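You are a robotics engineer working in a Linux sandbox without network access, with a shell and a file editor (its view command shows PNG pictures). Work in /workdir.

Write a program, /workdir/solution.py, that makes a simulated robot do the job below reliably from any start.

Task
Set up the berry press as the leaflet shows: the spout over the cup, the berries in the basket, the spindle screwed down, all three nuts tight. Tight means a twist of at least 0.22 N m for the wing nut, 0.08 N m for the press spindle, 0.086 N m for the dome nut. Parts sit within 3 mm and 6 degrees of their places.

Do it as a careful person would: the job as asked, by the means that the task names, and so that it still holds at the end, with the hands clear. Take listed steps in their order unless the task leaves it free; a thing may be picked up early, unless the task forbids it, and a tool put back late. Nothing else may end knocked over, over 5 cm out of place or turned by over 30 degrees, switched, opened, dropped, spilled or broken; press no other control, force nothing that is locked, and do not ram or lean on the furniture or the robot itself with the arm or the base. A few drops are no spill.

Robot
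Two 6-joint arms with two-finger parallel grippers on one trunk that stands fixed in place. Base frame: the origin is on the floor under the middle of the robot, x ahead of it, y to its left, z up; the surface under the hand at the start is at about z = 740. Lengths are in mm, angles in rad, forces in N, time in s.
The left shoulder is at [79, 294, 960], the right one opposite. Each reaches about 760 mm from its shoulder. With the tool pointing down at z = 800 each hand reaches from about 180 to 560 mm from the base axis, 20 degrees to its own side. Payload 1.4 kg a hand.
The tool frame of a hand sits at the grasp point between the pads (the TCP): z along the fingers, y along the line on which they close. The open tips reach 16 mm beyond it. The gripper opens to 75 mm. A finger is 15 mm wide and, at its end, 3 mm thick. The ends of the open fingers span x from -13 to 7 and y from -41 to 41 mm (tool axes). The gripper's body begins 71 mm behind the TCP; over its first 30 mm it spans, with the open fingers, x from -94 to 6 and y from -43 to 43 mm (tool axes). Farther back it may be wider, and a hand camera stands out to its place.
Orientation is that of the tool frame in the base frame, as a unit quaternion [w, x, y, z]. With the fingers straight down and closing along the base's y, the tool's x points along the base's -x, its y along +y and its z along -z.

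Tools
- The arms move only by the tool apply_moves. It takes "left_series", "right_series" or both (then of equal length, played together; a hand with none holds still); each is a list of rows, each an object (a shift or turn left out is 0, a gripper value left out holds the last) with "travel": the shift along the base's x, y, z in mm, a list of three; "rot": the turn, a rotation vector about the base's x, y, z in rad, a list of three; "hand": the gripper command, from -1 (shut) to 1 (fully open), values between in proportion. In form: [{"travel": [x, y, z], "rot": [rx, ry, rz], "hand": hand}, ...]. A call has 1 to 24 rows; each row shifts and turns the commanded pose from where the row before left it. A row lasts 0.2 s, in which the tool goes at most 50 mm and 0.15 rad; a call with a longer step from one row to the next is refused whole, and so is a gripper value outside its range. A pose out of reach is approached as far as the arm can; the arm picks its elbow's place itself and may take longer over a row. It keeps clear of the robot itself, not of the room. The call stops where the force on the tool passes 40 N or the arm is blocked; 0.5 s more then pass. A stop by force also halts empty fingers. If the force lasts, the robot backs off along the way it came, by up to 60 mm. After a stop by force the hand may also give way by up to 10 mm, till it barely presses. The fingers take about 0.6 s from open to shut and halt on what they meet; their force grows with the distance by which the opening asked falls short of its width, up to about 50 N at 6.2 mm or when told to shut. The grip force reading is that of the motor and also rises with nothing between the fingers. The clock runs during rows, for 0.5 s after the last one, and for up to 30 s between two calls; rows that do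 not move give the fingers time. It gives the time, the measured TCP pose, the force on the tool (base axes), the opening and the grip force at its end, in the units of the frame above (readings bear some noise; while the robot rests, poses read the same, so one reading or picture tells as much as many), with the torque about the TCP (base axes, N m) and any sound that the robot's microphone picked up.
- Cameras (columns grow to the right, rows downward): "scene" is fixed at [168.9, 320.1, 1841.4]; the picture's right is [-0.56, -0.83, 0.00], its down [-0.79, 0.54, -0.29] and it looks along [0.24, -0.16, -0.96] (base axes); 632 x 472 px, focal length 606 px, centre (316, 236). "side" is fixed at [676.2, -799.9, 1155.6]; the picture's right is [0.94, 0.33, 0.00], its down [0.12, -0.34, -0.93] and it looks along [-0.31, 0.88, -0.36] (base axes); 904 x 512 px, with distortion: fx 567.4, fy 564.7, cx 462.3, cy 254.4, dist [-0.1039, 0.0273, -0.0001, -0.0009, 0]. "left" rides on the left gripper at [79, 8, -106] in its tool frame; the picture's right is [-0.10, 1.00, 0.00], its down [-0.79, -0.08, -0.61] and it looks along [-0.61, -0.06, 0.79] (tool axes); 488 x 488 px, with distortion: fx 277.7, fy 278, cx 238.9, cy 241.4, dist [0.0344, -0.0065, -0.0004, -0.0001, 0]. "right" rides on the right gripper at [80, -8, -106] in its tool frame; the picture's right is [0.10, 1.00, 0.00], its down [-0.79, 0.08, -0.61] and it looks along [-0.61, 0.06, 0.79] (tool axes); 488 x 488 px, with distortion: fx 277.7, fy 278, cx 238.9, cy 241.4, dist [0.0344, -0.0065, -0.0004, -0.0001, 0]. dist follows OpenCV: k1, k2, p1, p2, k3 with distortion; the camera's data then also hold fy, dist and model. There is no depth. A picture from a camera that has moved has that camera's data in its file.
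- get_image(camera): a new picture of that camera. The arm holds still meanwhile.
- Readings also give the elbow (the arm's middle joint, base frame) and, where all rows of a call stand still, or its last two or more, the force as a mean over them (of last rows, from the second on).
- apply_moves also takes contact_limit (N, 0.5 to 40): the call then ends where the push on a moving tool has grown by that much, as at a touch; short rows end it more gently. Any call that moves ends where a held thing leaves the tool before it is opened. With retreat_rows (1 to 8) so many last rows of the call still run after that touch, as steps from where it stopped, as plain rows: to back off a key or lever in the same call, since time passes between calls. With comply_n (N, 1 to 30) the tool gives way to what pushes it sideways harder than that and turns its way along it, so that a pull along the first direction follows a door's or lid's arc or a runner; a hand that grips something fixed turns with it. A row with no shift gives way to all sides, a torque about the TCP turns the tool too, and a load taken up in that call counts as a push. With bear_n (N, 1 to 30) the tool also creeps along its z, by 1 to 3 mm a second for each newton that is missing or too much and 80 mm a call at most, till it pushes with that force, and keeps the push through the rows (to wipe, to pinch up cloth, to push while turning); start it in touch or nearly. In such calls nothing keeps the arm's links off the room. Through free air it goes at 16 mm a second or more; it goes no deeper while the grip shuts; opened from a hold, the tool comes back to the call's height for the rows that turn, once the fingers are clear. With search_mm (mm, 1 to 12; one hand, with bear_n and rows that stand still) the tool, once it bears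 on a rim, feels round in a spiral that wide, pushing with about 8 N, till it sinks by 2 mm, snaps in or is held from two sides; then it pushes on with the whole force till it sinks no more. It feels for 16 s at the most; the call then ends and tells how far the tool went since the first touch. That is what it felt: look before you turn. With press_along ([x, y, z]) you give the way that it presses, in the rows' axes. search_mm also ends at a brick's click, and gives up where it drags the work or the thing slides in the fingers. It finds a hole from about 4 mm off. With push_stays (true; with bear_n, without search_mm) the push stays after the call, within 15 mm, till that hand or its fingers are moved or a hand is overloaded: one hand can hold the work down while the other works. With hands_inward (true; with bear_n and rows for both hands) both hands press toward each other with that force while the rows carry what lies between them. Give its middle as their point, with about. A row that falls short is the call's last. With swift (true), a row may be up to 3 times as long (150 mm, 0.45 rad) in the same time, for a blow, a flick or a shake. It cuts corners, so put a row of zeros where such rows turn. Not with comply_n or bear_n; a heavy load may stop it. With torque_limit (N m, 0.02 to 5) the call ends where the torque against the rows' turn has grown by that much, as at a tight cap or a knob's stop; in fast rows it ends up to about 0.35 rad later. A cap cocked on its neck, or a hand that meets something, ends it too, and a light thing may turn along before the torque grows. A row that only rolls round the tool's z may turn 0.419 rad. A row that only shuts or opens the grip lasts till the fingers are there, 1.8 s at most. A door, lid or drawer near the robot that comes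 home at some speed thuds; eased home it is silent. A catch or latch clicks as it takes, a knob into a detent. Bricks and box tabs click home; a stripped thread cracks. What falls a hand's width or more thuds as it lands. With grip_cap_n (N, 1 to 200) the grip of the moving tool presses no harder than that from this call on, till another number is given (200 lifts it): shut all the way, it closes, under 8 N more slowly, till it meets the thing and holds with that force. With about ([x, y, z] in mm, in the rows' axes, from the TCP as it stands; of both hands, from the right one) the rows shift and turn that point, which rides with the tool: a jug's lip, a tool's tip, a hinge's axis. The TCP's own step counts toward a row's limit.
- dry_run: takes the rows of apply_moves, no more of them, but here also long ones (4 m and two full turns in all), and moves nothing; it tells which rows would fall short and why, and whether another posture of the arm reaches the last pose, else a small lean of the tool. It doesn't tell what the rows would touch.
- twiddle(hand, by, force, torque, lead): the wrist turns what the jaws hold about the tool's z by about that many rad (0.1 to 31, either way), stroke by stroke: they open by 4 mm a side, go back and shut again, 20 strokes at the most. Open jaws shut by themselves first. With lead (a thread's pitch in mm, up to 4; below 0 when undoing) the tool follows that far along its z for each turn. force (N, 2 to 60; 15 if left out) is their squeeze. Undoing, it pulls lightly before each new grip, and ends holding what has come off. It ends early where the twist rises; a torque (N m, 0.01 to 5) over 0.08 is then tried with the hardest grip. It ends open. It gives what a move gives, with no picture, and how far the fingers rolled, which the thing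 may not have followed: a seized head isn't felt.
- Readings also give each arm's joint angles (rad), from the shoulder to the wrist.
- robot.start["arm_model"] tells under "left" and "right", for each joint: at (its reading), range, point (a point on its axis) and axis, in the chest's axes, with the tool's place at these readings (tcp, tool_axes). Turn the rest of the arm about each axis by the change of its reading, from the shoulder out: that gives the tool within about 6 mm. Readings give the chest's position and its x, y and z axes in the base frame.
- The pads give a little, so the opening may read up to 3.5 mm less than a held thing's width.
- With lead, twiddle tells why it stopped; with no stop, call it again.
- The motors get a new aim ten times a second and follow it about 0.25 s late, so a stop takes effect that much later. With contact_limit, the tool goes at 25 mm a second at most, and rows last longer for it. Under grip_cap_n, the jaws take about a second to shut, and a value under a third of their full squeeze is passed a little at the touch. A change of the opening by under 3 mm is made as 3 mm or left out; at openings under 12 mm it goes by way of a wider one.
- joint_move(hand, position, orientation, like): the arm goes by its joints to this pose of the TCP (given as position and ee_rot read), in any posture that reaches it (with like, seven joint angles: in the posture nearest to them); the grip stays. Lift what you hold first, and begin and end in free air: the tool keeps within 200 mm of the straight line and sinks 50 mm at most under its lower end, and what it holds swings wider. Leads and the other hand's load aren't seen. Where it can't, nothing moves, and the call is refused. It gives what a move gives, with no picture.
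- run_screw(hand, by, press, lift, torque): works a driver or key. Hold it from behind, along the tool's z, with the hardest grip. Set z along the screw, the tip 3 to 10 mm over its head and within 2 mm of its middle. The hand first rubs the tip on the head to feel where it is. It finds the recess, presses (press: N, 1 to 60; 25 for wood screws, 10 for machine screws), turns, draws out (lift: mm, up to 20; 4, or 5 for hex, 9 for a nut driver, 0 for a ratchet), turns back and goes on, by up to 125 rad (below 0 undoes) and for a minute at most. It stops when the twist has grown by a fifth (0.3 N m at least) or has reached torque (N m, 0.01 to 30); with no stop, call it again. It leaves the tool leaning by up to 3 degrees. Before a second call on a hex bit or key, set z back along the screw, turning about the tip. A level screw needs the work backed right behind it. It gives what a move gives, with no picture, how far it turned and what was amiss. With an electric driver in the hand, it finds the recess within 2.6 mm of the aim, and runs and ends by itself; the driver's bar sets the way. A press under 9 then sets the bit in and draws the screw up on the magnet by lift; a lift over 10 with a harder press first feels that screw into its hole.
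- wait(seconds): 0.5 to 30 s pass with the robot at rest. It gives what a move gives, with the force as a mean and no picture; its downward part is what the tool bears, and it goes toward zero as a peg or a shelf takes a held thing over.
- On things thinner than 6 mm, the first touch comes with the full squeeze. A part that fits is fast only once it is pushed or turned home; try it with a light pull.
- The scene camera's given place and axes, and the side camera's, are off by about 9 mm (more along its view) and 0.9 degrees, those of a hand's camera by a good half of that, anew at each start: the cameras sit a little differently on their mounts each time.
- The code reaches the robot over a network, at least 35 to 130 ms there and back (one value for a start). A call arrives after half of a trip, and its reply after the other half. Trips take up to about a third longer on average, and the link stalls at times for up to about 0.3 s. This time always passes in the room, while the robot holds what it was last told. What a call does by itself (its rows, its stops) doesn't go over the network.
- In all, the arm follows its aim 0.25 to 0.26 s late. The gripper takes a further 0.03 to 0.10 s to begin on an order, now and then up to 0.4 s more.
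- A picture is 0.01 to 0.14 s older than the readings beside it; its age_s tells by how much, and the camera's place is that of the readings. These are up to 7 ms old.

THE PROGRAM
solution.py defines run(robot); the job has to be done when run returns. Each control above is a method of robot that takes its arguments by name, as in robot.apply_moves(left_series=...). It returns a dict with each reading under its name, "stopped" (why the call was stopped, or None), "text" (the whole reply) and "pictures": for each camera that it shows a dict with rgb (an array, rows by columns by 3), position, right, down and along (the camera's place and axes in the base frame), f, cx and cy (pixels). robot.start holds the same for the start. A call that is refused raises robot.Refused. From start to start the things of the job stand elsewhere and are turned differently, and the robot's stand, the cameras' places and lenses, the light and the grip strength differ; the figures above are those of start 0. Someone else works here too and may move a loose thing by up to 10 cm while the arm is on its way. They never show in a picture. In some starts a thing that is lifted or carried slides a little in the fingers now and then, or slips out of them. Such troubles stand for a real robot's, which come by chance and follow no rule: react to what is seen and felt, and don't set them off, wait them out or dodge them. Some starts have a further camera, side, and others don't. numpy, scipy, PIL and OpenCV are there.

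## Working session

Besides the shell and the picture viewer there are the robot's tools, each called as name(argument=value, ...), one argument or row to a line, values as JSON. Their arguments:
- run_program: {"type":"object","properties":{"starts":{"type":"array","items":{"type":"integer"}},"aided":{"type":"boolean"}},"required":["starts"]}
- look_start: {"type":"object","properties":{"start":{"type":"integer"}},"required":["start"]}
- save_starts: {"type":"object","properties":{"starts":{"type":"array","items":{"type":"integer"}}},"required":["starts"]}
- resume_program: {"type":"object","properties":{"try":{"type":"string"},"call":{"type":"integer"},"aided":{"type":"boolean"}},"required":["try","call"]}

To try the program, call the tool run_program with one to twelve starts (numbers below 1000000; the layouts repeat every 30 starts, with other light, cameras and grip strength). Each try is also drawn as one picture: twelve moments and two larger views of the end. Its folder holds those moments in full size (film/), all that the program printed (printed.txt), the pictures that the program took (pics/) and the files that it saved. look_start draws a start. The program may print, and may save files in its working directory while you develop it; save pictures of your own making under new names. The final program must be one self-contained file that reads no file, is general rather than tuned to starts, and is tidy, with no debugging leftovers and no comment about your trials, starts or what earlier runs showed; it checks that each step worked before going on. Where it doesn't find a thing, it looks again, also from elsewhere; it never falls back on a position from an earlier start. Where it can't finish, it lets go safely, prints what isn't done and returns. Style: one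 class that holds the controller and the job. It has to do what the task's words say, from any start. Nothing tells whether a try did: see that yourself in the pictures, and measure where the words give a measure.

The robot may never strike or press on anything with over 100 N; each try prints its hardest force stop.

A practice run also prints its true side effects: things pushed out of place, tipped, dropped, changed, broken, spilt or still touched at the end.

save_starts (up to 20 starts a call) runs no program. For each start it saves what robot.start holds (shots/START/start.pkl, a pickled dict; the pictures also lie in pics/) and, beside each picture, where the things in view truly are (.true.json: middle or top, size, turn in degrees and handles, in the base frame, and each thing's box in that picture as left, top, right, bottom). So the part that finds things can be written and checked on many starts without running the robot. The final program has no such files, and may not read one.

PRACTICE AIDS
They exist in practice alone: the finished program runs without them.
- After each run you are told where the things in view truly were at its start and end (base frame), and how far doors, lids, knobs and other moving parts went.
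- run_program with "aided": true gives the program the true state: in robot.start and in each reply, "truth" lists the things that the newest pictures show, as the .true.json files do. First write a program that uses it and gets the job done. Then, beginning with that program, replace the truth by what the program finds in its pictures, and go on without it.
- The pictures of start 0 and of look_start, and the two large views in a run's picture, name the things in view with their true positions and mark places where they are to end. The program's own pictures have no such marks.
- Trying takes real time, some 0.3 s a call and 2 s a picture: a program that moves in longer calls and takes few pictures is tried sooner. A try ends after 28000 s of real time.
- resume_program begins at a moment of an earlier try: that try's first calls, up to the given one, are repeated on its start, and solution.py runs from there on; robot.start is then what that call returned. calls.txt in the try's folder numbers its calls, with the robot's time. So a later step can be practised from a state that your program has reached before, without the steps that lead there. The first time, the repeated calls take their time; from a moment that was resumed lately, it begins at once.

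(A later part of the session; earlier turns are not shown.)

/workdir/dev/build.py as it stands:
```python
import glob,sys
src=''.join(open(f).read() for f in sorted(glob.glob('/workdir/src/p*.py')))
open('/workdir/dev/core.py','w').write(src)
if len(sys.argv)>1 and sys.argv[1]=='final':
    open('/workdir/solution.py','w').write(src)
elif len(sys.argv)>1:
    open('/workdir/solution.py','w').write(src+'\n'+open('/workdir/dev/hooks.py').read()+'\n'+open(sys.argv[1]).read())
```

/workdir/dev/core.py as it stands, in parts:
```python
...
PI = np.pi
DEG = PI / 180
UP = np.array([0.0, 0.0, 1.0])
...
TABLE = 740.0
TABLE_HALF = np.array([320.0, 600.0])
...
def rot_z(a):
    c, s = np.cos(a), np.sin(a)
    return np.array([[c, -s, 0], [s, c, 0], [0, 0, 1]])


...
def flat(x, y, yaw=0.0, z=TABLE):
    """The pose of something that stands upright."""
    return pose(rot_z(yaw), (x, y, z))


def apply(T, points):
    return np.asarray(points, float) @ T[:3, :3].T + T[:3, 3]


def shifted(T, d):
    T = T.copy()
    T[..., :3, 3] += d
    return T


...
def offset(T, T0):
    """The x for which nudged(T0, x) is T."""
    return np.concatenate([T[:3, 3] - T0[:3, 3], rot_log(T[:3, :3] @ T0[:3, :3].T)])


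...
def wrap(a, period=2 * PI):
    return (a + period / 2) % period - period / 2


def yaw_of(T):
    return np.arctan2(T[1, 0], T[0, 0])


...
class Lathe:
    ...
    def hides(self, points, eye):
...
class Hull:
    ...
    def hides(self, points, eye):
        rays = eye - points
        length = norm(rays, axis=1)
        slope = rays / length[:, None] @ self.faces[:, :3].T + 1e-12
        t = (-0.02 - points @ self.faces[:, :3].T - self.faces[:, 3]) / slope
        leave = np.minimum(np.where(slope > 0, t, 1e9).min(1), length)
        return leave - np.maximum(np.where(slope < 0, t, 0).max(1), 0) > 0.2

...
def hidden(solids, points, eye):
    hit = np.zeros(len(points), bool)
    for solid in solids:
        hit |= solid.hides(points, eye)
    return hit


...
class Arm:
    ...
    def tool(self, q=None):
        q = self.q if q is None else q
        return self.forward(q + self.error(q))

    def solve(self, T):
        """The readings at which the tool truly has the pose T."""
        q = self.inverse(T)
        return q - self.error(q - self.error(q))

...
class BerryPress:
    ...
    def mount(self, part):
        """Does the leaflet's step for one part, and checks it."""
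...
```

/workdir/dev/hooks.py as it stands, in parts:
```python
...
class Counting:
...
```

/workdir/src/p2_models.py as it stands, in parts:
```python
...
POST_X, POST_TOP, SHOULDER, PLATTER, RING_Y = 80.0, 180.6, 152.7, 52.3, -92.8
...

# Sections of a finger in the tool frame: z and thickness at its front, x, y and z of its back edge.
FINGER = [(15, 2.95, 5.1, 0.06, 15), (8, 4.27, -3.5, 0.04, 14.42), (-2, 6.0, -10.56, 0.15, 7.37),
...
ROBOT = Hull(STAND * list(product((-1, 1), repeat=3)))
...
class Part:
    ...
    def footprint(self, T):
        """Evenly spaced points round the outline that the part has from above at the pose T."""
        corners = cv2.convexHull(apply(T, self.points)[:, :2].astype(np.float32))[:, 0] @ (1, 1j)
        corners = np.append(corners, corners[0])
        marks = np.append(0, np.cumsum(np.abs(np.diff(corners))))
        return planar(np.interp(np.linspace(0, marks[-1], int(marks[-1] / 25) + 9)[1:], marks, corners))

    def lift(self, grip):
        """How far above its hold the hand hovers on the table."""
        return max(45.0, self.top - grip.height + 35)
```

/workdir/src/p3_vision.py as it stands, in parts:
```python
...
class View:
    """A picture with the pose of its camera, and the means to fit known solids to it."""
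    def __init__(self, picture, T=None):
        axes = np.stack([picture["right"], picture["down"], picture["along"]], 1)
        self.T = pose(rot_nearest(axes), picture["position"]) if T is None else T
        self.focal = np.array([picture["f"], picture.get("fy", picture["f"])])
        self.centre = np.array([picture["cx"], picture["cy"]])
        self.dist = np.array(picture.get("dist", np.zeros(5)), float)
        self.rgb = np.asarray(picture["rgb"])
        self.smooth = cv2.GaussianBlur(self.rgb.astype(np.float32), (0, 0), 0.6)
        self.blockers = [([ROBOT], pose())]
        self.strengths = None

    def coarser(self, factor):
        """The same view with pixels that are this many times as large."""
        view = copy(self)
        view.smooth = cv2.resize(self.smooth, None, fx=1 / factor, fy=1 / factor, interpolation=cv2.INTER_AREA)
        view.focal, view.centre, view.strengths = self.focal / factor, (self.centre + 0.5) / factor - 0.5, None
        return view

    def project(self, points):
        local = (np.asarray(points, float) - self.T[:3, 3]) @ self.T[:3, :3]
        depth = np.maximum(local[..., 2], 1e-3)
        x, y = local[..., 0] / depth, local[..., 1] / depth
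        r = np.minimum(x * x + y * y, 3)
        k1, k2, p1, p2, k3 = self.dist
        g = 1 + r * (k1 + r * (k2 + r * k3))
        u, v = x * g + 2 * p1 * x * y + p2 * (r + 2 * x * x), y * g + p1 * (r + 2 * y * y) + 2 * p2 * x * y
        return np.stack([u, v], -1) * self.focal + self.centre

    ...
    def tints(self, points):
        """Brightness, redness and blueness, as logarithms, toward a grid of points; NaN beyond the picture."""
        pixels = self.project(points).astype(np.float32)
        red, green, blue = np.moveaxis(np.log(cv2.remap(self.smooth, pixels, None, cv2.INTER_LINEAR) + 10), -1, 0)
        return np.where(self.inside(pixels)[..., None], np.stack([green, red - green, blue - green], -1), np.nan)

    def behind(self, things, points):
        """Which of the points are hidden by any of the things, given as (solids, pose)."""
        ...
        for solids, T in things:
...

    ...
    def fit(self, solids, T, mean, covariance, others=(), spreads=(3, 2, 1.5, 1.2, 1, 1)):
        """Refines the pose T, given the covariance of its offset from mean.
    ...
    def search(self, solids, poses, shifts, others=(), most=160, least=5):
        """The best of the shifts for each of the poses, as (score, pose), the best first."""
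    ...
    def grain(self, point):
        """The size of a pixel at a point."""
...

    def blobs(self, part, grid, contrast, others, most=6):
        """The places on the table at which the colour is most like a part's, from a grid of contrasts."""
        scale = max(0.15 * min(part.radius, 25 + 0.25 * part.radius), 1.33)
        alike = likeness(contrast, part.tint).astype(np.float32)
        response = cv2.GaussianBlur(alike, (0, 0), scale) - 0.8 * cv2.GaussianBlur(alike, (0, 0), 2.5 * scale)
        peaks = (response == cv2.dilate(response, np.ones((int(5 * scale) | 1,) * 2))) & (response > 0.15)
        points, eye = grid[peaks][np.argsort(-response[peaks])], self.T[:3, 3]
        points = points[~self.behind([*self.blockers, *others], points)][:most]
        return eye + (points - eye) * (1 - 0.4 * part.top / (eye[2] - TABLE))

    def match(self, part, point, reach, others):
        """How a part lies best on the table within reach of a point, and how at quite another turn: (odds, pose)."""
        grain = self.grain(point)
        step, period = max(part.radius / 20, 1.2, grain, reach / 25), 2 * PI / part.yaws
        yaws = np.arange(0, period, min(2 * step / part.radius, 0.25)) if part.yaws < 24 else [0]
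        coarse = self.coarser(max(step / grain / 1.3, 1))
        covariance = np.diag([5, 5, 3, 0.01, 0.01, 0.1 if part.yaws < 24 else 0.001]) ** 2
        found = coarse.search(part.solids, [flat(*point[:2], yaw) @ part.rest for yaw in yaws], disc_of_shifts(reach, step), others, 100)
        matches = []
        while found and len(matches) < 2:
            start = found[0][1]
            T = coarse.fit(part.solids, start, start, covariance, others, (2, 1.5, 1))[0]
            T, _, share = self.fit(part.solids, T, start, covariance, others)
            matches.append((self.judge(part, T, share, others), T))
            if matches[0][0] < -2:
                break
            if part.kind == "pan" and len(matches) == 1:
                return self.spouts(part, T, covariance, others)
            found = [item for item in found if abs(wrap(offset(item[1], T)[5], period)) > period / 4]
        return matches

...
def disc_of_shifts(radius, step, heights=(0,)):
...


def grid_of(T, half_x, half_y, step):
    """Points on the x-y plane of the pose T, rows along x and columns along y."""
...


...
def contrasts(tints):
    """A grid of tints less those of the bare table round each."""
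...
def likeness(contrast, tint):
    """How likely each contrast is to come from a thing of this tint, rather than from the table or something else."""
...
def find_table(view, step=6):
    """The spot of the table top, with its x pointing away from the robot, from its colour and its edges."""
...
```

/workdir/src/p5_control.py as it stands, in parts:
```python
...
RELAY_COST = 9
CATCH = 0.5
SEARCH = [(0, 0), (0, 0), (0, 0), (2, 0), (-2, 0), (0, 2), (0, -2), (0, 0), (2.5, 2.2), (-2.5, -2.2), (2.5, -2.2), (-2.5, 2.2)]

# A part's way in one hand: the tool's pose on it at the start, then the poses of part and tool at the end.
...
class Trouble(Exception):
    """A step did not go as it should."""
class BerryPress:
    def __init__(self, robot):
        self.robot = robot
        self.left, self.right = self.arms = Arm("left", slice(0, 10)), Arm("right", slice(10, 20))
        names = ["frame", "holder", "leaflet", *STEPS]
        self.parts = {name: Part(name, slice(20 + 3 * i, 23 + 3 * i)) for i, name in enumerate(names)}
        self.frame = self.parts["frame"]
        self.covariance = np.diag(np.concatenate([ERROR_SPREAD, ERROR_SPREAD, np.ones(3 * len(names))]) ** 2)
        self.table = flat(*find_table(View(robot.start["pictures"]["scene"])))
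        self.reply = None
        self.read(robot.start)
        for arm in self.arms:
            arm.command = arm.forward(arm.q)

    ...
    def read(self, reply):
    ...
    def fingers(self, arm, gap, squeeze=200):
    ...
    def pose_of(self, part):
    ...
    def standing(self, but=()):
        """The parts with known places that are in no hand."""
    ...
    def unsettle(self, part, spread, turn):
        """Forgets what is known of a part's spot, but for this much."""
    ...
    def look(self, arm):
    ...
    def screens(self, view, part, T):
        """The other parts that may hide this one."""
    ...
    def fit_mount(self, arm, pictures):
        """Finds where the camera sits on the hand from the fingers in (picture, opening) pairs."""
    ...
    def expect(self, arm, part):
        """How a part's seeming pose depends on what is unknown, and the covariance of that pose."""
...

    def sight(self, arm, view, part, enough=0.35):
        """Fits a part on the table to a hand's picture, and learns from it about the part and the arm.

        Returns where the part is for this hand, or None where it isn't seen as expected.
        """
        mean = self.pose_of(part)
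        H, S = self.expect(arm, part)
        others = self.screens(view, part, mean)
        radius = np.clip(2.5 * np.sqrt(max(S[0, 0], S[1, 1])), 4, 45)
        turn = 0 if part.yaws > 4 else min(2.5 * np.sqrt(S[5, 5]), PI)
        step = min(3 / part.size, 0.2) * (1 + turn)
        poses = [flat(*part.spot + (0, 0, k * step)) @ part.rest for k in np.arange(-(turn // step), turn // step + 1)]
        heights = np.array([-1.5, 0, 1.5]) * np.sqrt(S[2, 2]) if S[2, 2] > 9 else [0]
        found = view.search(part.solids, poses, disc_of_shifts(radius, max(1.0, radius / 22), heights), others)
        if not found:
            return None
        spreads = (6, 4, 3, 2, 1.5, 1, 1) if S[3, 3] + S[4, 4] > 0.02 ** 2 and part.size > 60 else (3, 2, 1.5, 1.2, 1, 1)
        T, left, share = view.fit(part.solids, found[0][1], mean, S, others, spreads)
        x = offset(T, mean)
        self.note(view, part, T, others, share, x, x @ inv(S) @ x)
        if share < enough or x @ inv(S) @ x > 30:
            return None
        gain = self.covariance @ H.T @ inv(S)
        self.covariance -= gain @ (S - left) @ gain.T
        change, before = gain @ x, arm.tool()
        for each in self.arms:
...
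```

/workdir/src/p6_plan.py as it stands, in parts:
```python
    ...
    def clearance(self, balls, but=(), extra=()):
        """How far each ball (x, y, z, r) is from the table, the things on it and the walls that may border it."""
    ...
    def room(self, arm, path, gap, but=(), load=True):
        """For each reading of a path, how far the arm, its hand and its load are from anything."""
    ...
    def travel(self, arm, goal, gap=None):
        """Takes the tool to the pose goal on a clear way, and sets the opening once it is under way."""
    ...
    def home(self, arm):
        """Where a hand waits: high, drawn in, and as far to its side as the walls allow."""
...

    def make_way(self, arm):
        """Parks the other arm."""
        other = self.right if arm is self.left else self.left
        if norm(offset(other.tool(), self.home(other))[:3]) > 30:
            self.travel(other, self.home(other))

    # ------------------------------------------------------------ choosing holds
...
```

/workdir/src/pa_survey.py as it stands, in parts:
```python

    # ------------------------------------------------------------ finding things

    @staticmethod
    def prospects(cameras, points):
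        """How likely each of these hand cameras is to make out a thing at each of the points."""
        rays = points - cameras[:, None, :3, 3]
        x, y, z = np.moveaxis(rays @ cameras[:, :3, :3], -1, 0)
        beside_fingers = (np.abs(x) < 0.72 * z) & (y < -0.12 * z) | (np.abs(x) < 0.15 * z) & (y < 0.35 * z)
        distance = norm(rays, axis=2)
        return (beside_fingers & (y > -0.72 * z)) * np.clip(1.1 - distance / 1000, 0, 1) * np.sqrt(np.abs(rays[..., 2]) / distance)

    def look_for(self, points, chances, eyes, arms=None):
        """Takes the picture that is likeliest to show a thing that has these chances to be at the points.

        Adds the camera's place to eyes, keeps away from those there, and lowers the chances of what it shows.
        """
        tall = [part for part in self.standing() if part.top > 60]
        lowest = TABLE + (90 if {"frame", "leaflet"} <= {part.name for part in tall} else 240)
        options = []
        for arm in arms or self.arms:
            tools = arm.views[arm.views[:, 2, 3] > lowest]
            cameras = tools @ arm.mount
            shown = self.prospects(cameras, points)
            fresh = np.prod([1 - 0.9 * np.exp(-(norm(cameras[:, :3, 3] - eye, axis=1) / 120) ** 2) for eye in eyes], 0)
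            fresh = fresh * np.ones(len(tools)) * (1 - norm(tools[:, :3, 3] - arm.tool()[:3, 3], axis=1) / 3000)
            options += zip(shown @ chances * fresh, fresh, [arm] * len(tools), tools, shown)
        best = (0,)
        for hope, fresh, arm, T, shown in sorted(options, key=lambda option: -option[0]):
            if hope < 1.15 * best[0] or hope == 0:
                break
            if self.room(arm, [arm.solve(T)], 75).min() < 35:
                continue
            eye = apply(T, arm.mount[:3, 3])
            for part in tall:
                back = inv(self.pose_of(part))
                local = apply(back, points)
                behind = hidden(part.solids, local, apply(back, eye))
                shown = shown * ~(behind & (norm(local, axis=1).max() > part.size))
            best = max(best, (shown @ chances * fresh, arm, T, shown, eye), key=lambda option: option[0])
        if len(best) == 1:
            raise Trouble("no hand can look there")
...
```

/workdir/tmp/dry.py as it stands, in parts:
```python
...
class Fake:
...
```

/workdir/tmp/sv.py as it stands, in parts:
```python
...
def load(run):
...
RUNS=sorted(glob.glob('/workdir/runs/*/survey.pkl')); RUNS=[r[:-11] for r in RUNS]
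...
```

View /workdir/tmp/a.jpg

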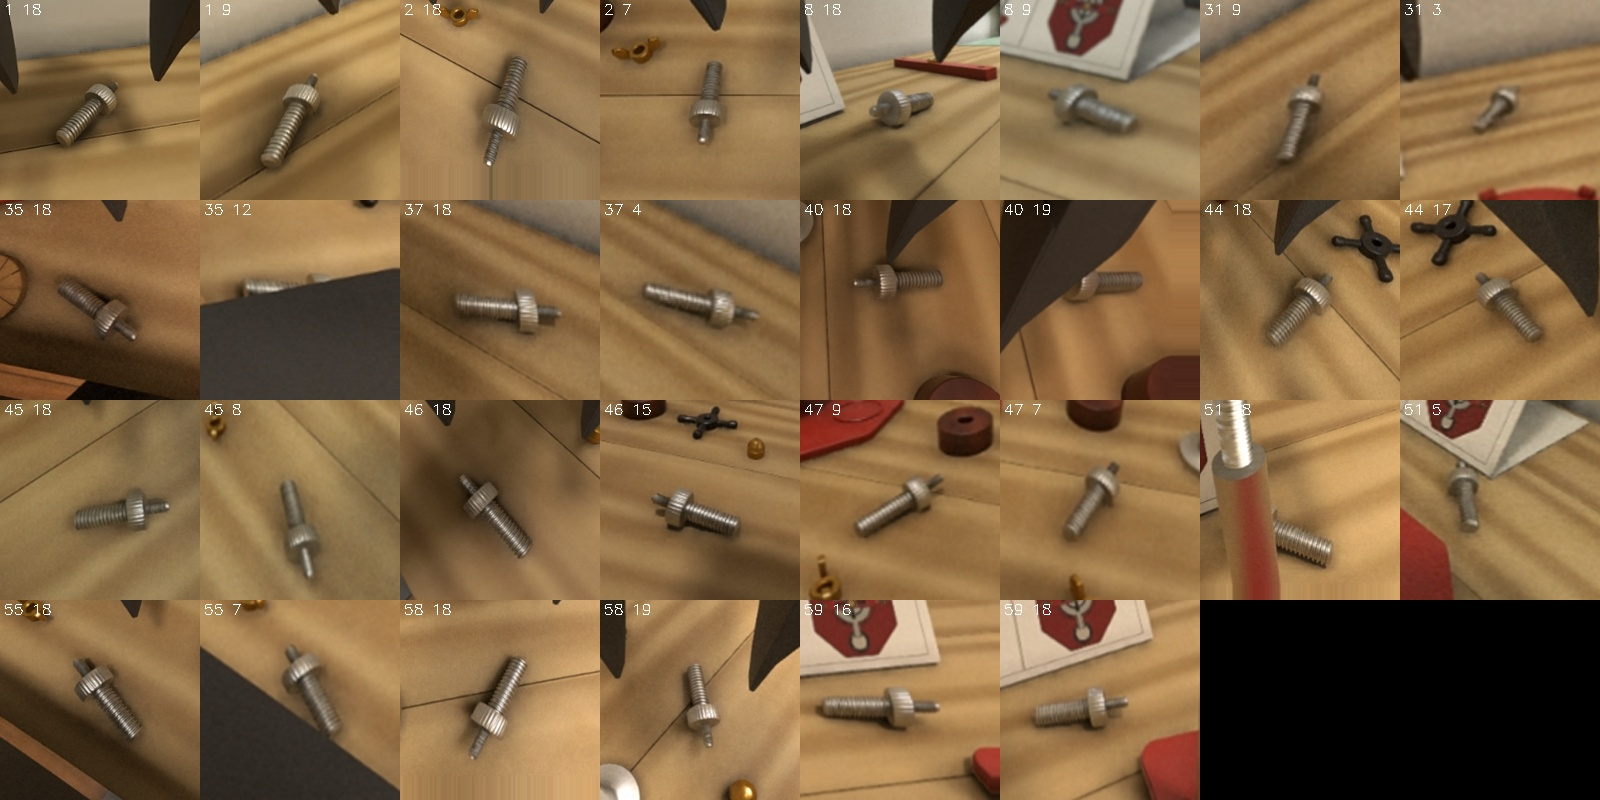

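```bash
cd /workdir && python3 - <<'E'
p='src/p5_control.py'; s=open(p).read()
a=s.index('    def sight('); b=s.index('        spreads = (6, 4, 3')
s=s[:a]+'''    def sight(self, arm, view, part, enough=0.35, start=None):
        """Fits a part on the table to a hand's picture, and learns from it about the part and the arm.

        Returns where the part is for this hand, or None where it isn't seen as expected.
        """
        mean = self.pose_of(part)
        H, S = self.expect(arm, part)
        others = self.screens(view, part, mean)
        if start is None:
            radius = np.clip(2.5 * np.sqrt(max(S[0, 0], S[1, 1])), 4, 45)
            turn = 0 if part.yaws > 4 else min(2.5 * np.sqrt(S[5, 5]), PI)
            step = min(3 / part.size, 0.2) * (1 + turn)
            poses = [flat(*part.spot + (0, 0, k * step)) @ part.rest for k in np.arange(-(turn // step), turn // step + 1)]
            heights = np.array([-1.5, 0, 1.5]) * np.sqrt(S[2, 2]) if S[2, 2] > 9 else [0]
            found = view.search(part.solids, poses, disc_of_shifts(radius, max(1.0, radius / 22), heights), others)
            start = found[0][1] if found else mean
'''+s[b:].replace("view.fit(part.solids, found[0][1], mean, S, others, spreads)","view.fit(part.solids, start, mean, S, others, spreads)")
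s=s.replace("CATCH = 0.5\n","CATCH = 0.5\nSURE = 3.5\n")
s=s.replace('''        self.table = flat(*find_table(View(robot.start["pictures"]["scene"])))
        self.reply = None
''','''        self.table = flat(*find_table(View(robot.start["pictures"]["scene"])))
        self.area = self.reply = None
''')
open(p,'w').write(s)

p='src/p2_models.py'; s=open(p).read()
s=s.replace('''    def lift(self, grip):''','''    def spot_at(self, T):
        """The spot of the part at the pose T, turned as little from its known spot as its symmetry allows."""
        T, known = T @ inv(self.rest), 0 if self.spot is None else self.spot[2]
        return np.array([*T[:2, 3], known + wrap(yaw_of(T) - known, 2 * PI / self.yaws) * (self.yaws < 24)])

    def lift(self, grip):''')
open(p,'w').write(s)

open('src/pa_survey.py','w').write('''
    # ------------------------------------------------------------ finding things

    def finds(self, view, parts, others):
        """What a picture shows of these parts, no two in one place: (weight of the evidence, kind, pose)."""
        grid = grid_of(self.table, *TABLE_HALF + 10, 3)
        contrast, matches = contrasts(view.tints(grid)), []
        for kind in {part.kind: None for part in parts}:
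            alike = [part for part in parts if part.kind == kind]
            part = min(alike, key=lambda part: part.trust)
            points = [np.append(each.spot[:2], TABLE) for each in alike
                      if each.spot is not None and view.shown(each, self.pose_of(each), others) > 0.3]
            reaches = [0.4 * part.radius + 28] * len(points)
            for point in view.blobs(part, grid, contrast, others) if part.trust < SURE else ():
                if all(norm((point - each)[:2]) > 0.3 * part.radius + 15 for each in points):
                    points.append(point)
                    reaches.append(0.6 * part.radius + (30 if kind == "basket" else 8))
            for point, reach in zip(points, reaches):
                matches += [(odds, part, T) for odds, T in view.match(part, point, reach, others) if odds > -4]
        matches.sort(key=lambda match: -match[0])
        outlines = [cv2.convexHull(view.project(apply(T, part.cloud)).astype(np.float32)) for _, part, T in matches]
        free, finds = np.ones(len(matches), bool), []
        for i, (odds, part, T) in enumerate(matches):
            if not free[i] or odds < -1.5:
                continue
            lead = odds + 2
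            for k, (rival, other, place) in enumerate(matches):
                shared = cv2.intersectConvexConvex(outlines[i], outlines[k])[0]
                if free[k] and shared > 0.4 * min(cv2.contourArea(outlines[i]), cv2.contourArea(outlines[k])):
                    free[k] = False
                    if other is not part or abs(wrap(offset(place, T)[5], 2 * PI / part.yaws)) > 0.3:
                        lead = min(lead, 2 * (odds - rival))
            sharp = min(1, max(1.3, part.radius / 40) / view.grain(T[:3, 3])) * view.shown(part, T, others)
            finds.append((min(lead, 5) * sharp ** 2 + 0.02 * (odds + 2), part.kind, T))
        return finds

    def scan(self, view, arm=None, parts=None):
        """Notes what a picture shows of the things on the table. The tall ones come first, as they hide the others."""
        loads = [each.load for each in self.arms if each.load]
        loose = [part for part in parts or self.parts.values() if part.seat is None and part not in loads]
        others = [(part.solids, self.pose_of(part)) for part in self.standing(loose) + loads]
        for group in [[part] for part in loose if part.top > 100] + [[part for part in loose if part.top <= 100]]:
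            poses, eye = {part: self.pose_of(part) for part in group}, inv(view.T)
            for weight, kind, T in self.finds(view, group, others):
                T = view.T @ eye @ T
                alike = [part for part in group if part.kind == kind]
                same = [part for part in alike if part.spot is not None and norm(
                    (part.spot_at(T) - part.spot) * (1, 1, 100)) < 20 + 0.1 * part.radius + 10 * view.grain(T[:3, 3])]
                part = max(same, key=lambda part: part.trust) if same else min(alike, key=lambda part: part.trust, default=None)
                print("   find", kind, "%.1f" % weight, part and part.name, "same" * len(same), T[:2, 3])
                if part is None or not same and weight < part.trust:
                    continue
                group = [each for each in group if each is not part]
                if not same or part.trust < min(weight, 1):
                    part.spot, part.trust = part.spot_at(T), part.trust * bool(same)
                    self.unsettle(part, 25, 0.15)
                part.trust += weight if arm else min(weight, 1.5)
                if arm and weight > 0.5 and part.name != "leaflet":
                    self.sight(arm, view, part, part.enough, flat(*part.spot_at(T), T[2, 3] - part.rest[2, 3]) @ part.rest)
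                poses[part] = self.pose_of(part) if arm else T
            others += [(part.solids, T) for part, T in poses.items() if T is not None]

    @staticmethod
    def prospects(cameras, points):
        """How likely each of these hand cameras is to make out a thing at each of the points."""
        rays = points - cameras[:, None, :3, 3]
        x, y, z = np.moveaxis(rays @ cameras[:, :3, :3], -1, 0)
        beside_fingers = (np.abs(x) < 0.72 * z) & (y < -0.12 * z) | (np.abs(x) < 0.15 * z) & (y < 0.35 * z)
        distance = norm(rays, axis=2)
        near = np.minimum(np.minimum(distance / 220, 320 / distance), 0.92) ** 1.5
        return (beside_fingers & (y > -0.72 * z)) * near * np.sqrt(np.abs(rays[..., 2]) / distance)

    def look_for(self, points, chances, eyes, arms=None):
        """Takes the picture that is likeliest to show a thing that has these chances to be at the points.

        It keeps away from the earlier places of the camera in eyes, and adds the new one.
        Returns the arm, the view, and how well it shows each point.
        """
        tall = [part for part in self.standing() if part.top > 100]
        lowest = TABLE + (90 if len(tall) == 2 else 240)
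        likely = np.argsort(-chances)[:300] if np.sort(chances)[-300:].sum() > 0.8 * chances.sum() else slice(0, None, 4)
        options = []
        for arm in arms or self.arms:
            tools = arm.views[arm.views[:, 2, 3] > lowest]
            cameras = tools @ arm.mount
            fresh = np.prod([1 - 0.9 * np.exp(-(norm(cameras[:, :3, 3] - eye, axis=1) / 120) ** 2) for eye in eyes], 0)
            fresh = fresh * (1 - norm(tools[:, :3, 3] - arm.tool()[:3, 3], axis=1) / 3000)
            options += zip(self.prospects(cameras, points[likely]) @ chances[likely] * fresh, fresh, [arm] * len(tools), tools)
        best = (0,)
        for hope, fresh, arm, T in sorted(options, key=lambda option: -option[0]):
            if hope < 1.15 * best[0] or hope == 0:
                break
            if self.room(arm, [arm.solve(T)], 75).min() < 35:
                continue
            eye = apply(T, arm.mount[:3, 3])
            shown = self.prospects((T @ arm.mount)[None], points)[0] * ~ROBOT.hides(points, eye)
            for part in tall:
                back = inv(self.pose_of(part))
                local = apply(back, points)
                shown *= ~hidden(part.solids, local, apply(back, eye)) | (norm(local, axis=1).max() < part.size)
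            best = max(best, (shown[likely] @ chances[likely] * fresh, arm, T, shown, eye), key=lambda option: option[0])
        if len(best) == 1:
            raise Trouble("no hand can look there")
        _, arm, T, shown, eye = best
        eyes.append(eye)
        self.make_way(arm)
        self.travel(arm, T, None if arm.load else 75)
        return arm, self.look(arm), shown

    def locate(self, parts, looks):
        """Looks from place after place till these parts are surely found."""
        points = grid_of(shifted(self.table, 12 * UP), *TABLE_HALF - 15, 20).reshape(-1, 3)
        unseen, eyes = 1.0 * (self.clearance(np.c_[points, 0 * points[:, 0]], self.parts.values()) > 0), []
        for _ in range(looks):
            chances = 0
            for part in parts:
                if part.trust < (1 if part.name == "leaflet" else SURE):
                    chances += unseen / len(points) * (1 if part.spot is None else 0.2)
                    if part.spot is not None:
                        variance = self.covariance[part.slot, part.slot][0, 0] + 400 + 0.2 * part.radius ** 2
                        bell = np.exp(-0.5 * ((points[:, :2] - part.spot[:2]) ** 2).sum(1) / variance)
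                        chances += np.sqrt(unseen) * bell / (bell.sum() + 1e-9)
            if not np.any(chances):
                return
            arm, view, shown = self.look_for(points, chances, eyes)
            print("LOOK", arm.name, view.T[:3, 3], self.robot.t, {p.name: round(p.trust, 1) for p in parts if p.trust < SURE})
            self.scan(view, arm)
            unseen *= 1 - shown

    def overview(self):
        """Parks both hands, and scans the scene camera's picture."""
        for arm in sorted(self.arms, key=lambda arm: -arm.side * arm.tool()[1, 3]):
            self.park(arm)
        self.scan(View(self.robot.get_image(camera="scene")["pictures"]["scene"]))

    def survey(self):
        """Finds everything on the table, and calibrates the hands' cameras and the arms on the way."""
        frame = self.frame
        self.scan(View(self.robot.start["pictures"]["scene"]), parts=[frame, self.parts["leaflet"]])
        self.overview()
        for arm in self.arms:
            pictures = []
            for gap in (30, 75):
                self.fingers(arm, gap)
                pictures.append((self.robot.get_image(camera=arm.name)["pictures"][arm.name], gap))
            print("mount", self.fit_mount(arm, pictures))
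        if frame.trust < 1:
            self.locate([frame], 20)
        if frame.trust < 1:
            raise Trouble("the frame is not found")
        before = frame.spot.copy()
        marks = [(x, 0, z) for x in (-POST_X, POST_X) for z in (20, 160)] + [(0, RING_Y, 15), (0, 0, PLATTER)]
        for arm in self.arms:
            eyes = []
            for _ in range(3):
                self.scan(self.look_for(apply(self.pose_of(frame), marks), np.ones(len(marks)), eyes, [arm])[1], arm, [frame])
            print("CAL", arm.errors / DEG, frame.spot)
        error = (frame.spot - before) * (1, 1, 0)
        self.table = shifted(self.table, error)
        for part in self.standing([frame]):
            part.spot += error
        self.locate(list(self.parts.values()), 24)
        corners = apply(self.table, [(*corner, 0) for corner in (TABLE_HALF - 35) * list(product((-1, 1), repeat=2))])
        self.area = np.vstack([corners[:, :2], *[part.footprint(self.pose_of(part)) for part in self.standing() if part.trust > SURE]])

    def find_again(self, part):
        """Looks for a part that isn't where it was thought to be."""
        part.trust = 0
        self.unsettle(part, 60, 1)
        self.overview()
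        self.locate([part], 14)
        if part.trust < 2:
            raise Trouble("the %s is not found" % part.name)
''')
p='src/p6_plan.py'; s=open(p).read()
s=s.replace('''    def make_way(self, arm):
        """Parks the other arm."""
        other = self.right if arm is self.left else self.left
        if norm(offset(other.tool(), self.home(other))[:3]) > 30:
            self.travel(other, self.home(other))
''','''    def park(self, arm):
        if norm(offset(arm.tool(), self.home(arm))[:3]) > 30:
            self.travel(arm, self.home(arm))

    def make_way(self, arm):
        """Parks the other arm."""
        self.park(self.right if arm is self.left else self.left)
''')
open(p,'w').write(s)
E
cat > dev/t_v.py <<'E'

def run(robot):
    robot = Counting(robot); j = BerryPress(robot)
    try:
        j.survey()
    except Exception:
        print('CRASH', traceback.format_exc())
    print('SURVEY t', robot.t, 'cpu', time.process_time())
    pickle.dump({p.name: (p.spot, p.trust) for p in j.parts.values()}, open('spots.pkl', 'wb'))
E
python3 dev/build.py dev/t_v.py; python3 tmp/names.py; cat > tmp/t12.py <<'E'
exec(open('/workdir/tmp/sv.py').read())
run=RUNS[int(sys.argv[1])]; st=int(run.split('start')[1]); j=BerryPress(Fake(st%30)); vs=load(run); j.table=vs[0].table
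t0=time.time(); j.scan(vs[0]); print(time.time()-t0)
for p in j.parts.values(): print(p.name,p.spot,round(p.trust,2),[s for a,s in vs[0].all if a==p.kind])
E
python3 tmp/t12.py 0
```

```text
undefined set()
self attrs set()
   find frame 4.3 frame  [424.23 335.31]
   find leaflet 3.3 leaflet  [444.72 719.25]
   find handle 1.0 handle  [617.2  120.35]
   find cup 1.0 cup  [447.92 506.69]
   find dome 0.9 dome  [635.37 -90.53]
   find plate 0.9 plate  [363.97  79.07]
   find yoke 2.7 yoke  [701.92 169.1 ]
   find basket 0.9 basket  [209.53 682.05]
   find disc 0.9 disc  [ 24.59 505.94]
   find berries 0.9 berries  [139.42 547.42]
   find wing 0.3 wing 1  [802.13 337.89]
   find holder 0.5 holder  [551.35 214.37]
20.73929190635681
frame [424.23 335.31  -0.6 ] 1.5 [array([407.01, 356.19,  -0.59])]
holder [551.35 214.37   0.  ] 0.53 [array([534.  , 237.  ,  -0.79])]
leaflet [444.72 719.25  -0.79] 1.5 [array([430.  , 742.  ,  -0.79])]
cup [447.92 506.69   0.  ] 1.02 [array([431.  , 530.  ,   0.37])]
pan None 0.0 [array([211.12, 460.04,  -3.07])]
disc [ 24.59 505.94   0.  ] 0.92 [array([  8.  , 528.  ,   1.06])]
basket [209.53 682.05   0.  ] 0.94 [array([193.  , 705.  ,   0.37])]
berries [139.42 547.42   0.  ] 0.89 [array([120.  , 571.  ,  -0.16])]
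plate [363.97  79.07   0.  ] 0.93 [array([346. , 101. ,  -2.6])]
yoke [701.92 169.1   -0.55] 1.5 [array([684.  , 191.  ,  -0.56])]
wing 1 [802.13 337.89   0.72] 0.32 [array([787.  , 359.  ,   0.61]), array([477.  ,  37.  ,  -1.95])]
wing 2 None 0.0 [array([787.  , 359.  ,   0.61]), array([477.  ,  37.  ,  -1.95])]
spindle None 0.0 [array([630.  , 503.  ,   0.42])]
handle [617.2  120.35   0.72] 0.97 [array([599.  , 143.  ,  -0.86])]
dome [635.37 -90.53   0.  ] 0.87 [array([616.  , -67.  ,  -2.79])]
```

```bash
cd /workdir && cat > tmp/t13.py <<'E'
exec(open('/workdir/tmp/sv.py').read())
run=RUNS[int(sys.argv[1])]; st=int(run.split('start')[1]); j=BerryPress(Fake(st%30)); vs=load(run); j.table=vs[0].table
m0=View.match
def m(v,part,point,reach,others):
    r=m0(v,part,point,reach,others)
    if part.kind in sys.argv[2:]: print(part.kind,point[:2],[(round(o,1),T[:2,3]) for o,T in r])
    return r
View.match=m
import cProfile,pstats
cProfile.run('j.scan(vs[0])','/tmp/prof'); pstats.Stats('/tmp/prof').sort_stats('cumtime').print_stats(18)
cv2.imwrite('/workdir/tmp/a.jpg',cv2.resize(vs[0].rgb[:,:,::-1],None,fx=2,fy=2,interpolation=cv2.INTER_CUBIC))
E
python3 tmp/t13.py 0 wing spindle | cut -c1-150
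```

```text
   find frame 4.3 frame  [424.23 335.31]
   find leaflet 3.3 leaflet  [444.72 719.25]
wing [ 33.64 521.07] [(np.float64(-12.0), array([ 21.69, 503.95]))]
wing [805.78 339.64] [(np.float64(2.8), array([802.13, 337.89])), (np.float64(-3.0), array([806.76, 342.95]))]
wing [704.52 170.87] [(np.float64(-6.7), array([717.04, 176.78]))]
wing [-54.97 470.44] [(np.float64(-8.3), array([-56.11, 484.19]))]
wing [634.9  -88.62] [(np.float64(1.4), array([635.47, -91.1 ])), (np.float64(-1.1), array([633.24, -86.31]))]
wing [ 99.04 548.5 ] [(np.float64(-7.9), array([108.49, 559.43]))]
spindle [447.   508.42] [(np.float64(-2.0), array([432.03, 491.22])), (np.float64(-3.1), array([421.4 , 506.62]))]
spindle [-186.97  603.2 ] [(np.float64(-8.4), array([-129.29,  578.66]))]
spindle [1131.52  211.44] [(np.float64(-6.7), array([1090.82,  159.57]))]
spindle [617.6  122.98] [(np.float64(-0.1), array([644.36,  86.87])), (np.float64(-3.1), array([606.98, 123.93]))]
spindle [811.37 531.59] [(np.float64(-4.6), array([779.3 , 539.55]))]
spindle [866.13 476.83] [(np.float64(-5.2), array([813.46, 506.  ]))]
   find handle 1.0 handle  [617.2  120.35]
   find cup 1.0 cup  [447.92 506.69]
   find dome 0.9 dome  [635.37 -90.53]
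   find plate 0.9 plate  [363.97  79.07]
   find yoke 2.7 yoke  [701.92 169.1 ]
   find basket 0.9 basket  [209.53 682.05]
   find disc 0.9 disc  [ 24.59 505.94]
   find berries 0.9 berries  [139.42 547.42]
   find wing 0.3 wing 1  [802.13 337.89]
   find holder 0.5 holder  [551.35 214.37]
Thu Dec 31 07:59:39 2026    /tmp/prof

         2326166 function calls (2326086 primitive calls) in 28.967 seconds

   Ordered by: cumulative time
   List reduced from 263 to 18 due to restriction <18>

   ncalls  tottime  percall  cumtime  percall filename:lineno(function)
        1    0.000    0.000   28.967   28.967 {built-in method builtins.exec}
        1    0.000    0.000   28.967   28.967 <string>:1(<module>)
        1    0.001    0.001   28.967   28.967 <string>:1766(scan)
        3    0.004    0.001   28.964    9.655 <string>:1733(finds)
       81    0.294    0.004   28.483    0.352 /workdir/tmp/t13.py:4(m)
       81    0.018    0.000   28.182    0.348 <string>:614(match)
       81    2.334    0.029   20.334    0.251 <string>:559(search)
     2447    0.339    0.000    8.438    0.003 <string>:484(samples)
       81    2.460    0.030    8.079    0.100 <string>:544(edge_strengths)
     2655    0.234    0.000    6.675    0.003 <string>:476(behind)
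     8860    0.100    0.000    5.952    0.001 <string>:221(hidden)
      182    0.280    0.002    5.078    0.028 <string>:518(fit)
    57109    5.010    0.000    5.010    0.000 {method 'reduce' of 'numpy.ufunc' objects}
     9122    3.997    0.000    4.256    0.000 <string>:457(project)
    12692    3.430    0.000    4.134    0.000 <string>:150(hides)
       91    0.077    0.001    2.539    0.028 <string>:574(judge)
     8029    0.018    0.000    2.192    0.000 {method 'sum' of 'numpy.ndarray' objects}
```

View /workdir/tmp/a.jpg

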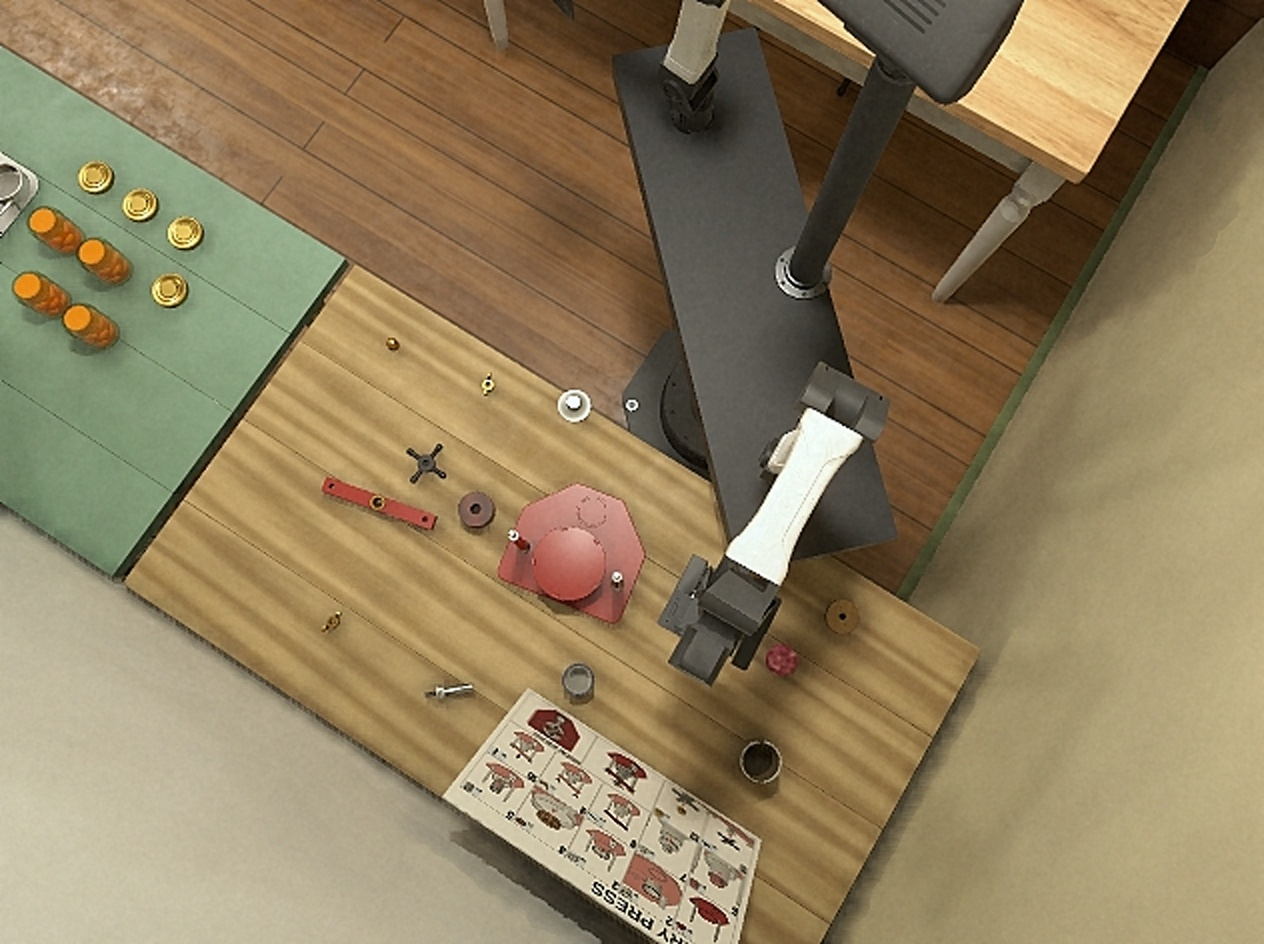

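```bash
cd /workdir && python3 - <<'E'
p='src/p3_vision.py'; s=open(p).read()
a=s.index('    def coarser('); b=s.index('    def project(')
s=s[:a]+'''    def coarser(self, factor):
        """The same view with pixels that are about this many times as large."""
        factor = 1.3 ** max(round(np.log(factor) / np.log(1.3)), 0)
        if factor not in self.levels:
            view = self.levels[factor] = copy(self)
            view.smooth = cv2.resize(self.smooth, None, fx=1 / factor, fy=1 / factor, interpolation=cv2.INTER_AREA)
            view.focal, view.centre, view.strengths = self.focal / factor, (self.centre + 0.5) / factor - 0.5, None
        self.levels[factor].T = self.T
        return self.levels[factor]

'''+s[b:]
s=s.replace("        self.strengths = None\n\n    def coarser","        self.strengths, self.levels = None, {}\n\n    def coarser")
s=s.replace("self.coarser(max(step / grain / 1.3, 1))","self.coarser(step / grain / 1.3)")
a=s.index('    def blobs('); b=s.index('    def match(')
s=s[:a]+'''    def blobs(self, part, grid, contrast, others, most=6):
        """The places on the table at which the colour is most like a part's, from a grid of contrasts 3 mm apart."""
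        scale = max(0.15 * min(part.radius, 25 + 0.25 * part.radius), 1.33)
        alike = likeness(contrast, part.tint).astype(np.float32)
        middle, n = cv2.GaussianBlur(alike, (0, 0), scale), int(part.radius / 3 + part.top / 6 + 2 * scale)
        around = np.max([np.roll(middle, np.rint(n * rot_z(k * PI / 4)[:2, 0]).astype(int), (0, 1)) for k in range(8)], 0)
        response = middle - 0.6 * cv2.GaussianBlur(alike, (0, 0), 2.5 * scale) - 0.35 * around
        peaks = (response == cv2.dilate(response, np.ones((int(5 * scale) | 1,) * 2))) & (response > 0.1)
        points, eye = grid[peaks][np.argsort(-response[peaks])], self.T[:3, 3]
        points = points[~self.behind([*self.blockers, *others], points)][:most]
        return eye + (points - eye) * (1 - 0.4 * part.top / (eye[2] - TABLE))

'''+s[b:]
open(p,'w').write(s)
p='src/p2_models.py'; s=open(p).read()
s=s.replace('''# Sections of a finger''','''# The order in which the kinds are sought in a picture: the plainest first, and together those that may be mixed up.
ROUNDS = [["frame"], ["leaflet"], ["yoke", "holder", "handle", "berries", "pan"], ["cup", "plate", "disc", "wing", "dome"],
          ["basket", "spindle"]]

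# Sections of a finger''')
open(p,'w').write(s)
p='src/pa_survey.py'; s=open(p).read()
s=s.replace('''            for point, reach in zip(points, reaches):
                matches += [(odds, part, T) for odds, T in view.match(part, point, reach, others) if odds > -4]
''','''            missing = len(alike)
            for point, reach in zip(points, reaches):
                found = view.match(part, point, reach, others) if missing else []
                matches += [(odds, part, T) for odds, T in found if odds > -4]
                missing -= any(odds > 6 for odds, _ in found)
''')
s=s.replace("(weight of the evidence, kind, pose)","(odds, weight of the evidence, kind, pose)")
s=s.replace("finds.append((min(lead, 5)","finds.append((odds, min(lead, 5)")
s=s.replace('''"""Notes what a picture shows of the things on the table. The tall ones come first, as they hide the others."""''','''"""Notes what a picture shows of the things on the table."""''')
s=s.replace('''        for group in [[part] for part in loose if part.top > 100] + [[part for part in loose if part.top <= 100]]:
            poses, eye = {part: self.pose_of(part) for part in group}, inv(view.T)
            for weight, kind, T in self.finds(view, group, others):
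''','''        for kinds in ROUNDS:
            group, eye = [part for part in loose if part.kind in kinds], inv(view.T)
            screens = {part: self.pose_of(part) for part in group if part.top > 100 and part.spot is not None}
            for odds, weight, kind, T in self.finds(view, group, others) if group else ():
''')
s=s.replace('''                if arm and weight > 0.5 and part.name != "leaflet":
                    self.sight(arm, view, part, part.enough, flat(*part.spot_at(T), T[2, 3] - part.rest[2, 3]) @ part.rest)
                poses[part] = self.pose_of(part) if arm else T
            others += [(part.solids, T) for part, T in poses.items() if T is not None]
''','''                if odds > 2 or part.top > 100:
                    screens[part] = T
                if arm and weight > 0.5 and part.name != "leaflet":
                    before = inv(view.T)
                    self.sight(arm, view, part, part.enough, part.turned_to_spot(T))
                    screens = {each: view.T @ before @ place for each, place in screens.items()}
            others += [(part.solids, T) for part, T in screens.items()]
''')
s=s.replace("part.turned_to_spot(T)","flat(*part.spot_at(T), (T @ inv(part.rest))[2, 3]) @ part.rest")
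open(p,'w').write(s)
E
python3 dev/build.py dev/t_v.py; cat > tmp/t12.py <<'E'
exec(open('/workdir/tmp/sv.py').read())
import io,contextlib
for run in RUNS[int(sys.argv[1])::2]:
    st=int(run.split('start')[1]); j=BerryPress(Fake(st%30)); vs=load(run); j.table=vs[0].table
    t0=time.time()
    with contextlib.redirect_stdout(io.StringIO()): j.scan(vs[0])
    e=j.frame.spot[:2]-[s for a,s in vs[0].all if a=='frame'][0][:2]
    print(st,'%.0f s'%(time.time()-t0),' '.join('%s:%s'%(p.name,'-' if p.spot is None else '%.1f/%.0f'%(p.trust,min([norm(p.spot[:2]-e-s[:2]) for a,s in vs[0].all if a==p.kind],default=-1))) for p in j.parts.values()),flush=True)
E
export OMP_NUM_THREADS=1; python3 tmp/t12.py 0 > tmp/l0.txt & python3 tmp/t12.py 1 > tmp/l1.txt; wait; cat tmp/l0.txt tmp/l1.txt
```

```text
1 13 s frame:1.5/0 holder:0.5/2 leaflet:1.5/0 cup:1.0/2 pan:- disc:0.9/1 basket:0.9/2 berries:0.9/5 plate:0.9/1 yoke:1.5/1 wing 1:0.3/2 wing 2:- spindle:0.9/2 handle:1.0/2 dome:0.9/3
22 16 s frame:1.5/0 holder:1.5/4 leaflet:1.5/3 cup:1.5/3 pan:1.5/2 disc:1.5/2 basket:1.5/2 berries:1.5/5 plate:1.5/6 yoke:1.5/5 wing 1:1.4/7 wing 2:1.5/5 spindle:- handle:1.5/5 dome:1.5/4
31 12 s frame:1.5/0 holder:1.0/1 leaflet:1.5/3 cup:1.0/5 pan:- disc:1.0/6 basket:1.0/6 berries:1.0/3 plate:1.0/3 yoke:1.5/3 wing 1:0.9/3 wing 2:0.4/6 spindle:0.8/4 handle:1.0/2 dome:1.0/4
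37 28 s frame:1.5/0 holder:1.5/2 leaflet:1.5/4 cup:1.5/2 pan:1.5/0 disc:1.5/1 basket:1.5/1 berries:1.5/2 plate:1.5/2 yoke:1.5/4 wing 1:1.5/3 wing 2:- spindle:0.5/3 handle:1.4/3 dome:1.5/4
44 25 s frame:1.5/0 holder:1.5/3 leaflet:1.5/4 cup:1.5/4 pan:1.5/2 disc:1.5/2 basket:1.5/3 berries:1.5/5 plate:1.5/1 yoke:1.5/3 wing 1:0.7/5 wing 2:1.5/4 spindle:1.5/4 handle:1.5/5 dome:1.5/4
46 24 s frame:1.5/0 holder:0.6/2 leaflet:1.5/3 cup:1.1/3 pan:0.9/3 disc:0.9/3 basket:0.9/4 berries:1.0/5 plate:1.1/7 yoke:1.5/5 wing 1:- wing 2:- spindle:0.1/169 handle:1.2/4 dome:1.1/5
51 15 s frame:1.5/0 holder:1.4/3 leaflet:1.5/4 cup:1.5/3 pan:1.5/5 disc:1.5/4 basket:1.4/5 berries:1.3/7 plate:1.5/4 yoke:1.3/3 wing 1:1.1/4 wing 2:0.8/4 spindle:- handle:1.5/4 dome:1.5/4
58 12 s frame:1.5/0 holder:0.3/1 leaflet:1.5/2 cup:- pan:1.3/0 disc:1.0/3 basket:1.0/4 berries:1.1/4 plate:1.4/1 yoke:1.5/1 wing 1:1.0/2 wing 2:- spindle:0.5/1 handle:1.4/2 dome:1.3/2
2 10 s frame:1.5/0 holder:1.5/1 leaflet:1.5/2 cup:1.5/2 pan:1.5/1 disc:- basket:1.5/1 berries:0.8/4 plate:1.4/5 yoke:1.5/3 wing 1:1.5/1 wing 2:1.5/2 spindle:1.5/3 handle:1.5/5 dome:1.5/2
8 12 s frame:1.5/0 holder:0.4/4 leaflet:1.5/6 cup:0.9/8 pan:0.7/4 disc:0.9/5 basket:1.0/5 berries:1.0/7 plate:1.2/6 yoke:1.5/6 wing 1:- wing 2:- spindle:- handle:1.3/7 dome:1.2/4
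35 18 s frame:1.5/0 holder:0.2/2 leaflet:1.5/2 cup:1.5/2 pan:1.5/2 disc:1.3/1 basket:1.5/2 berries:1.5/2 plate:1.5/5 yoke:1.5/3 wing 1:0.6/1 wing 2:- spindle:- handle:1.5/3 dome:1.5/3
40 17 s frame:1.5/0 holder:0.3/540 leaflet:1.5/3 cup:1.5/5 pan:1.5/1 disc:1.0/4 basket:1.5/5 berries:1.5/3 plate:1.5/3 yoke:1.3/3 wing 1:- wing 2:- spindle:- handle:1.5/3 dome:1.5/5
45 18 s frame:1.5/0 holder:1.5/2 leaflet:1.5/3 cup:1.5/3 pan:1.5/1 disc:1.5/3 basket:1.5/2 berries:1.5/4 plate:1.5/3 yoke:1.5/2 wing 1:1.5/1 wing 2:1.5/2 spindle:1.5/2 handle:1.5/3 dome:1.5/3
47 25 s frame:1.5/0 holder:1.5/1 leaflet:1.5/7 cup:0.9/3 pan:1.5/2 disc:- basket:1.5/3 berries:1.5/6 plate:1.5/3 yoke:1.5/2 wing 1:1.5/3 wing 2:1.5/3 spindle:1.5/5 handle:1.5/5 dome:1.5/5
55 21 s frame:1.5/0 holder:1.4/7 leaflet:1.5/7 cup:1.5/12 pan:1.5/10 disc:- basket:1.4/9 berries:1.4/11 plate:1.2/9 yoke:1.5/5 wing 1:1.5/11 wing 2:- spindle:- handle:1.5/9 dome:1.4/10
59 13 s frame:1.5/0 holder:1.2/2 leaflet:1.5/6 cup:1.2/5 pan:1.5/3 disc:1.1/5 basket:1.1/5 berries:1.2/7 plate:1.0/3 yoke:1.5/3 wing 1:0.9/5 wing 2:0.6/2 spindle:0.2/471 handle:1.2/3 dome:1.1/1
```

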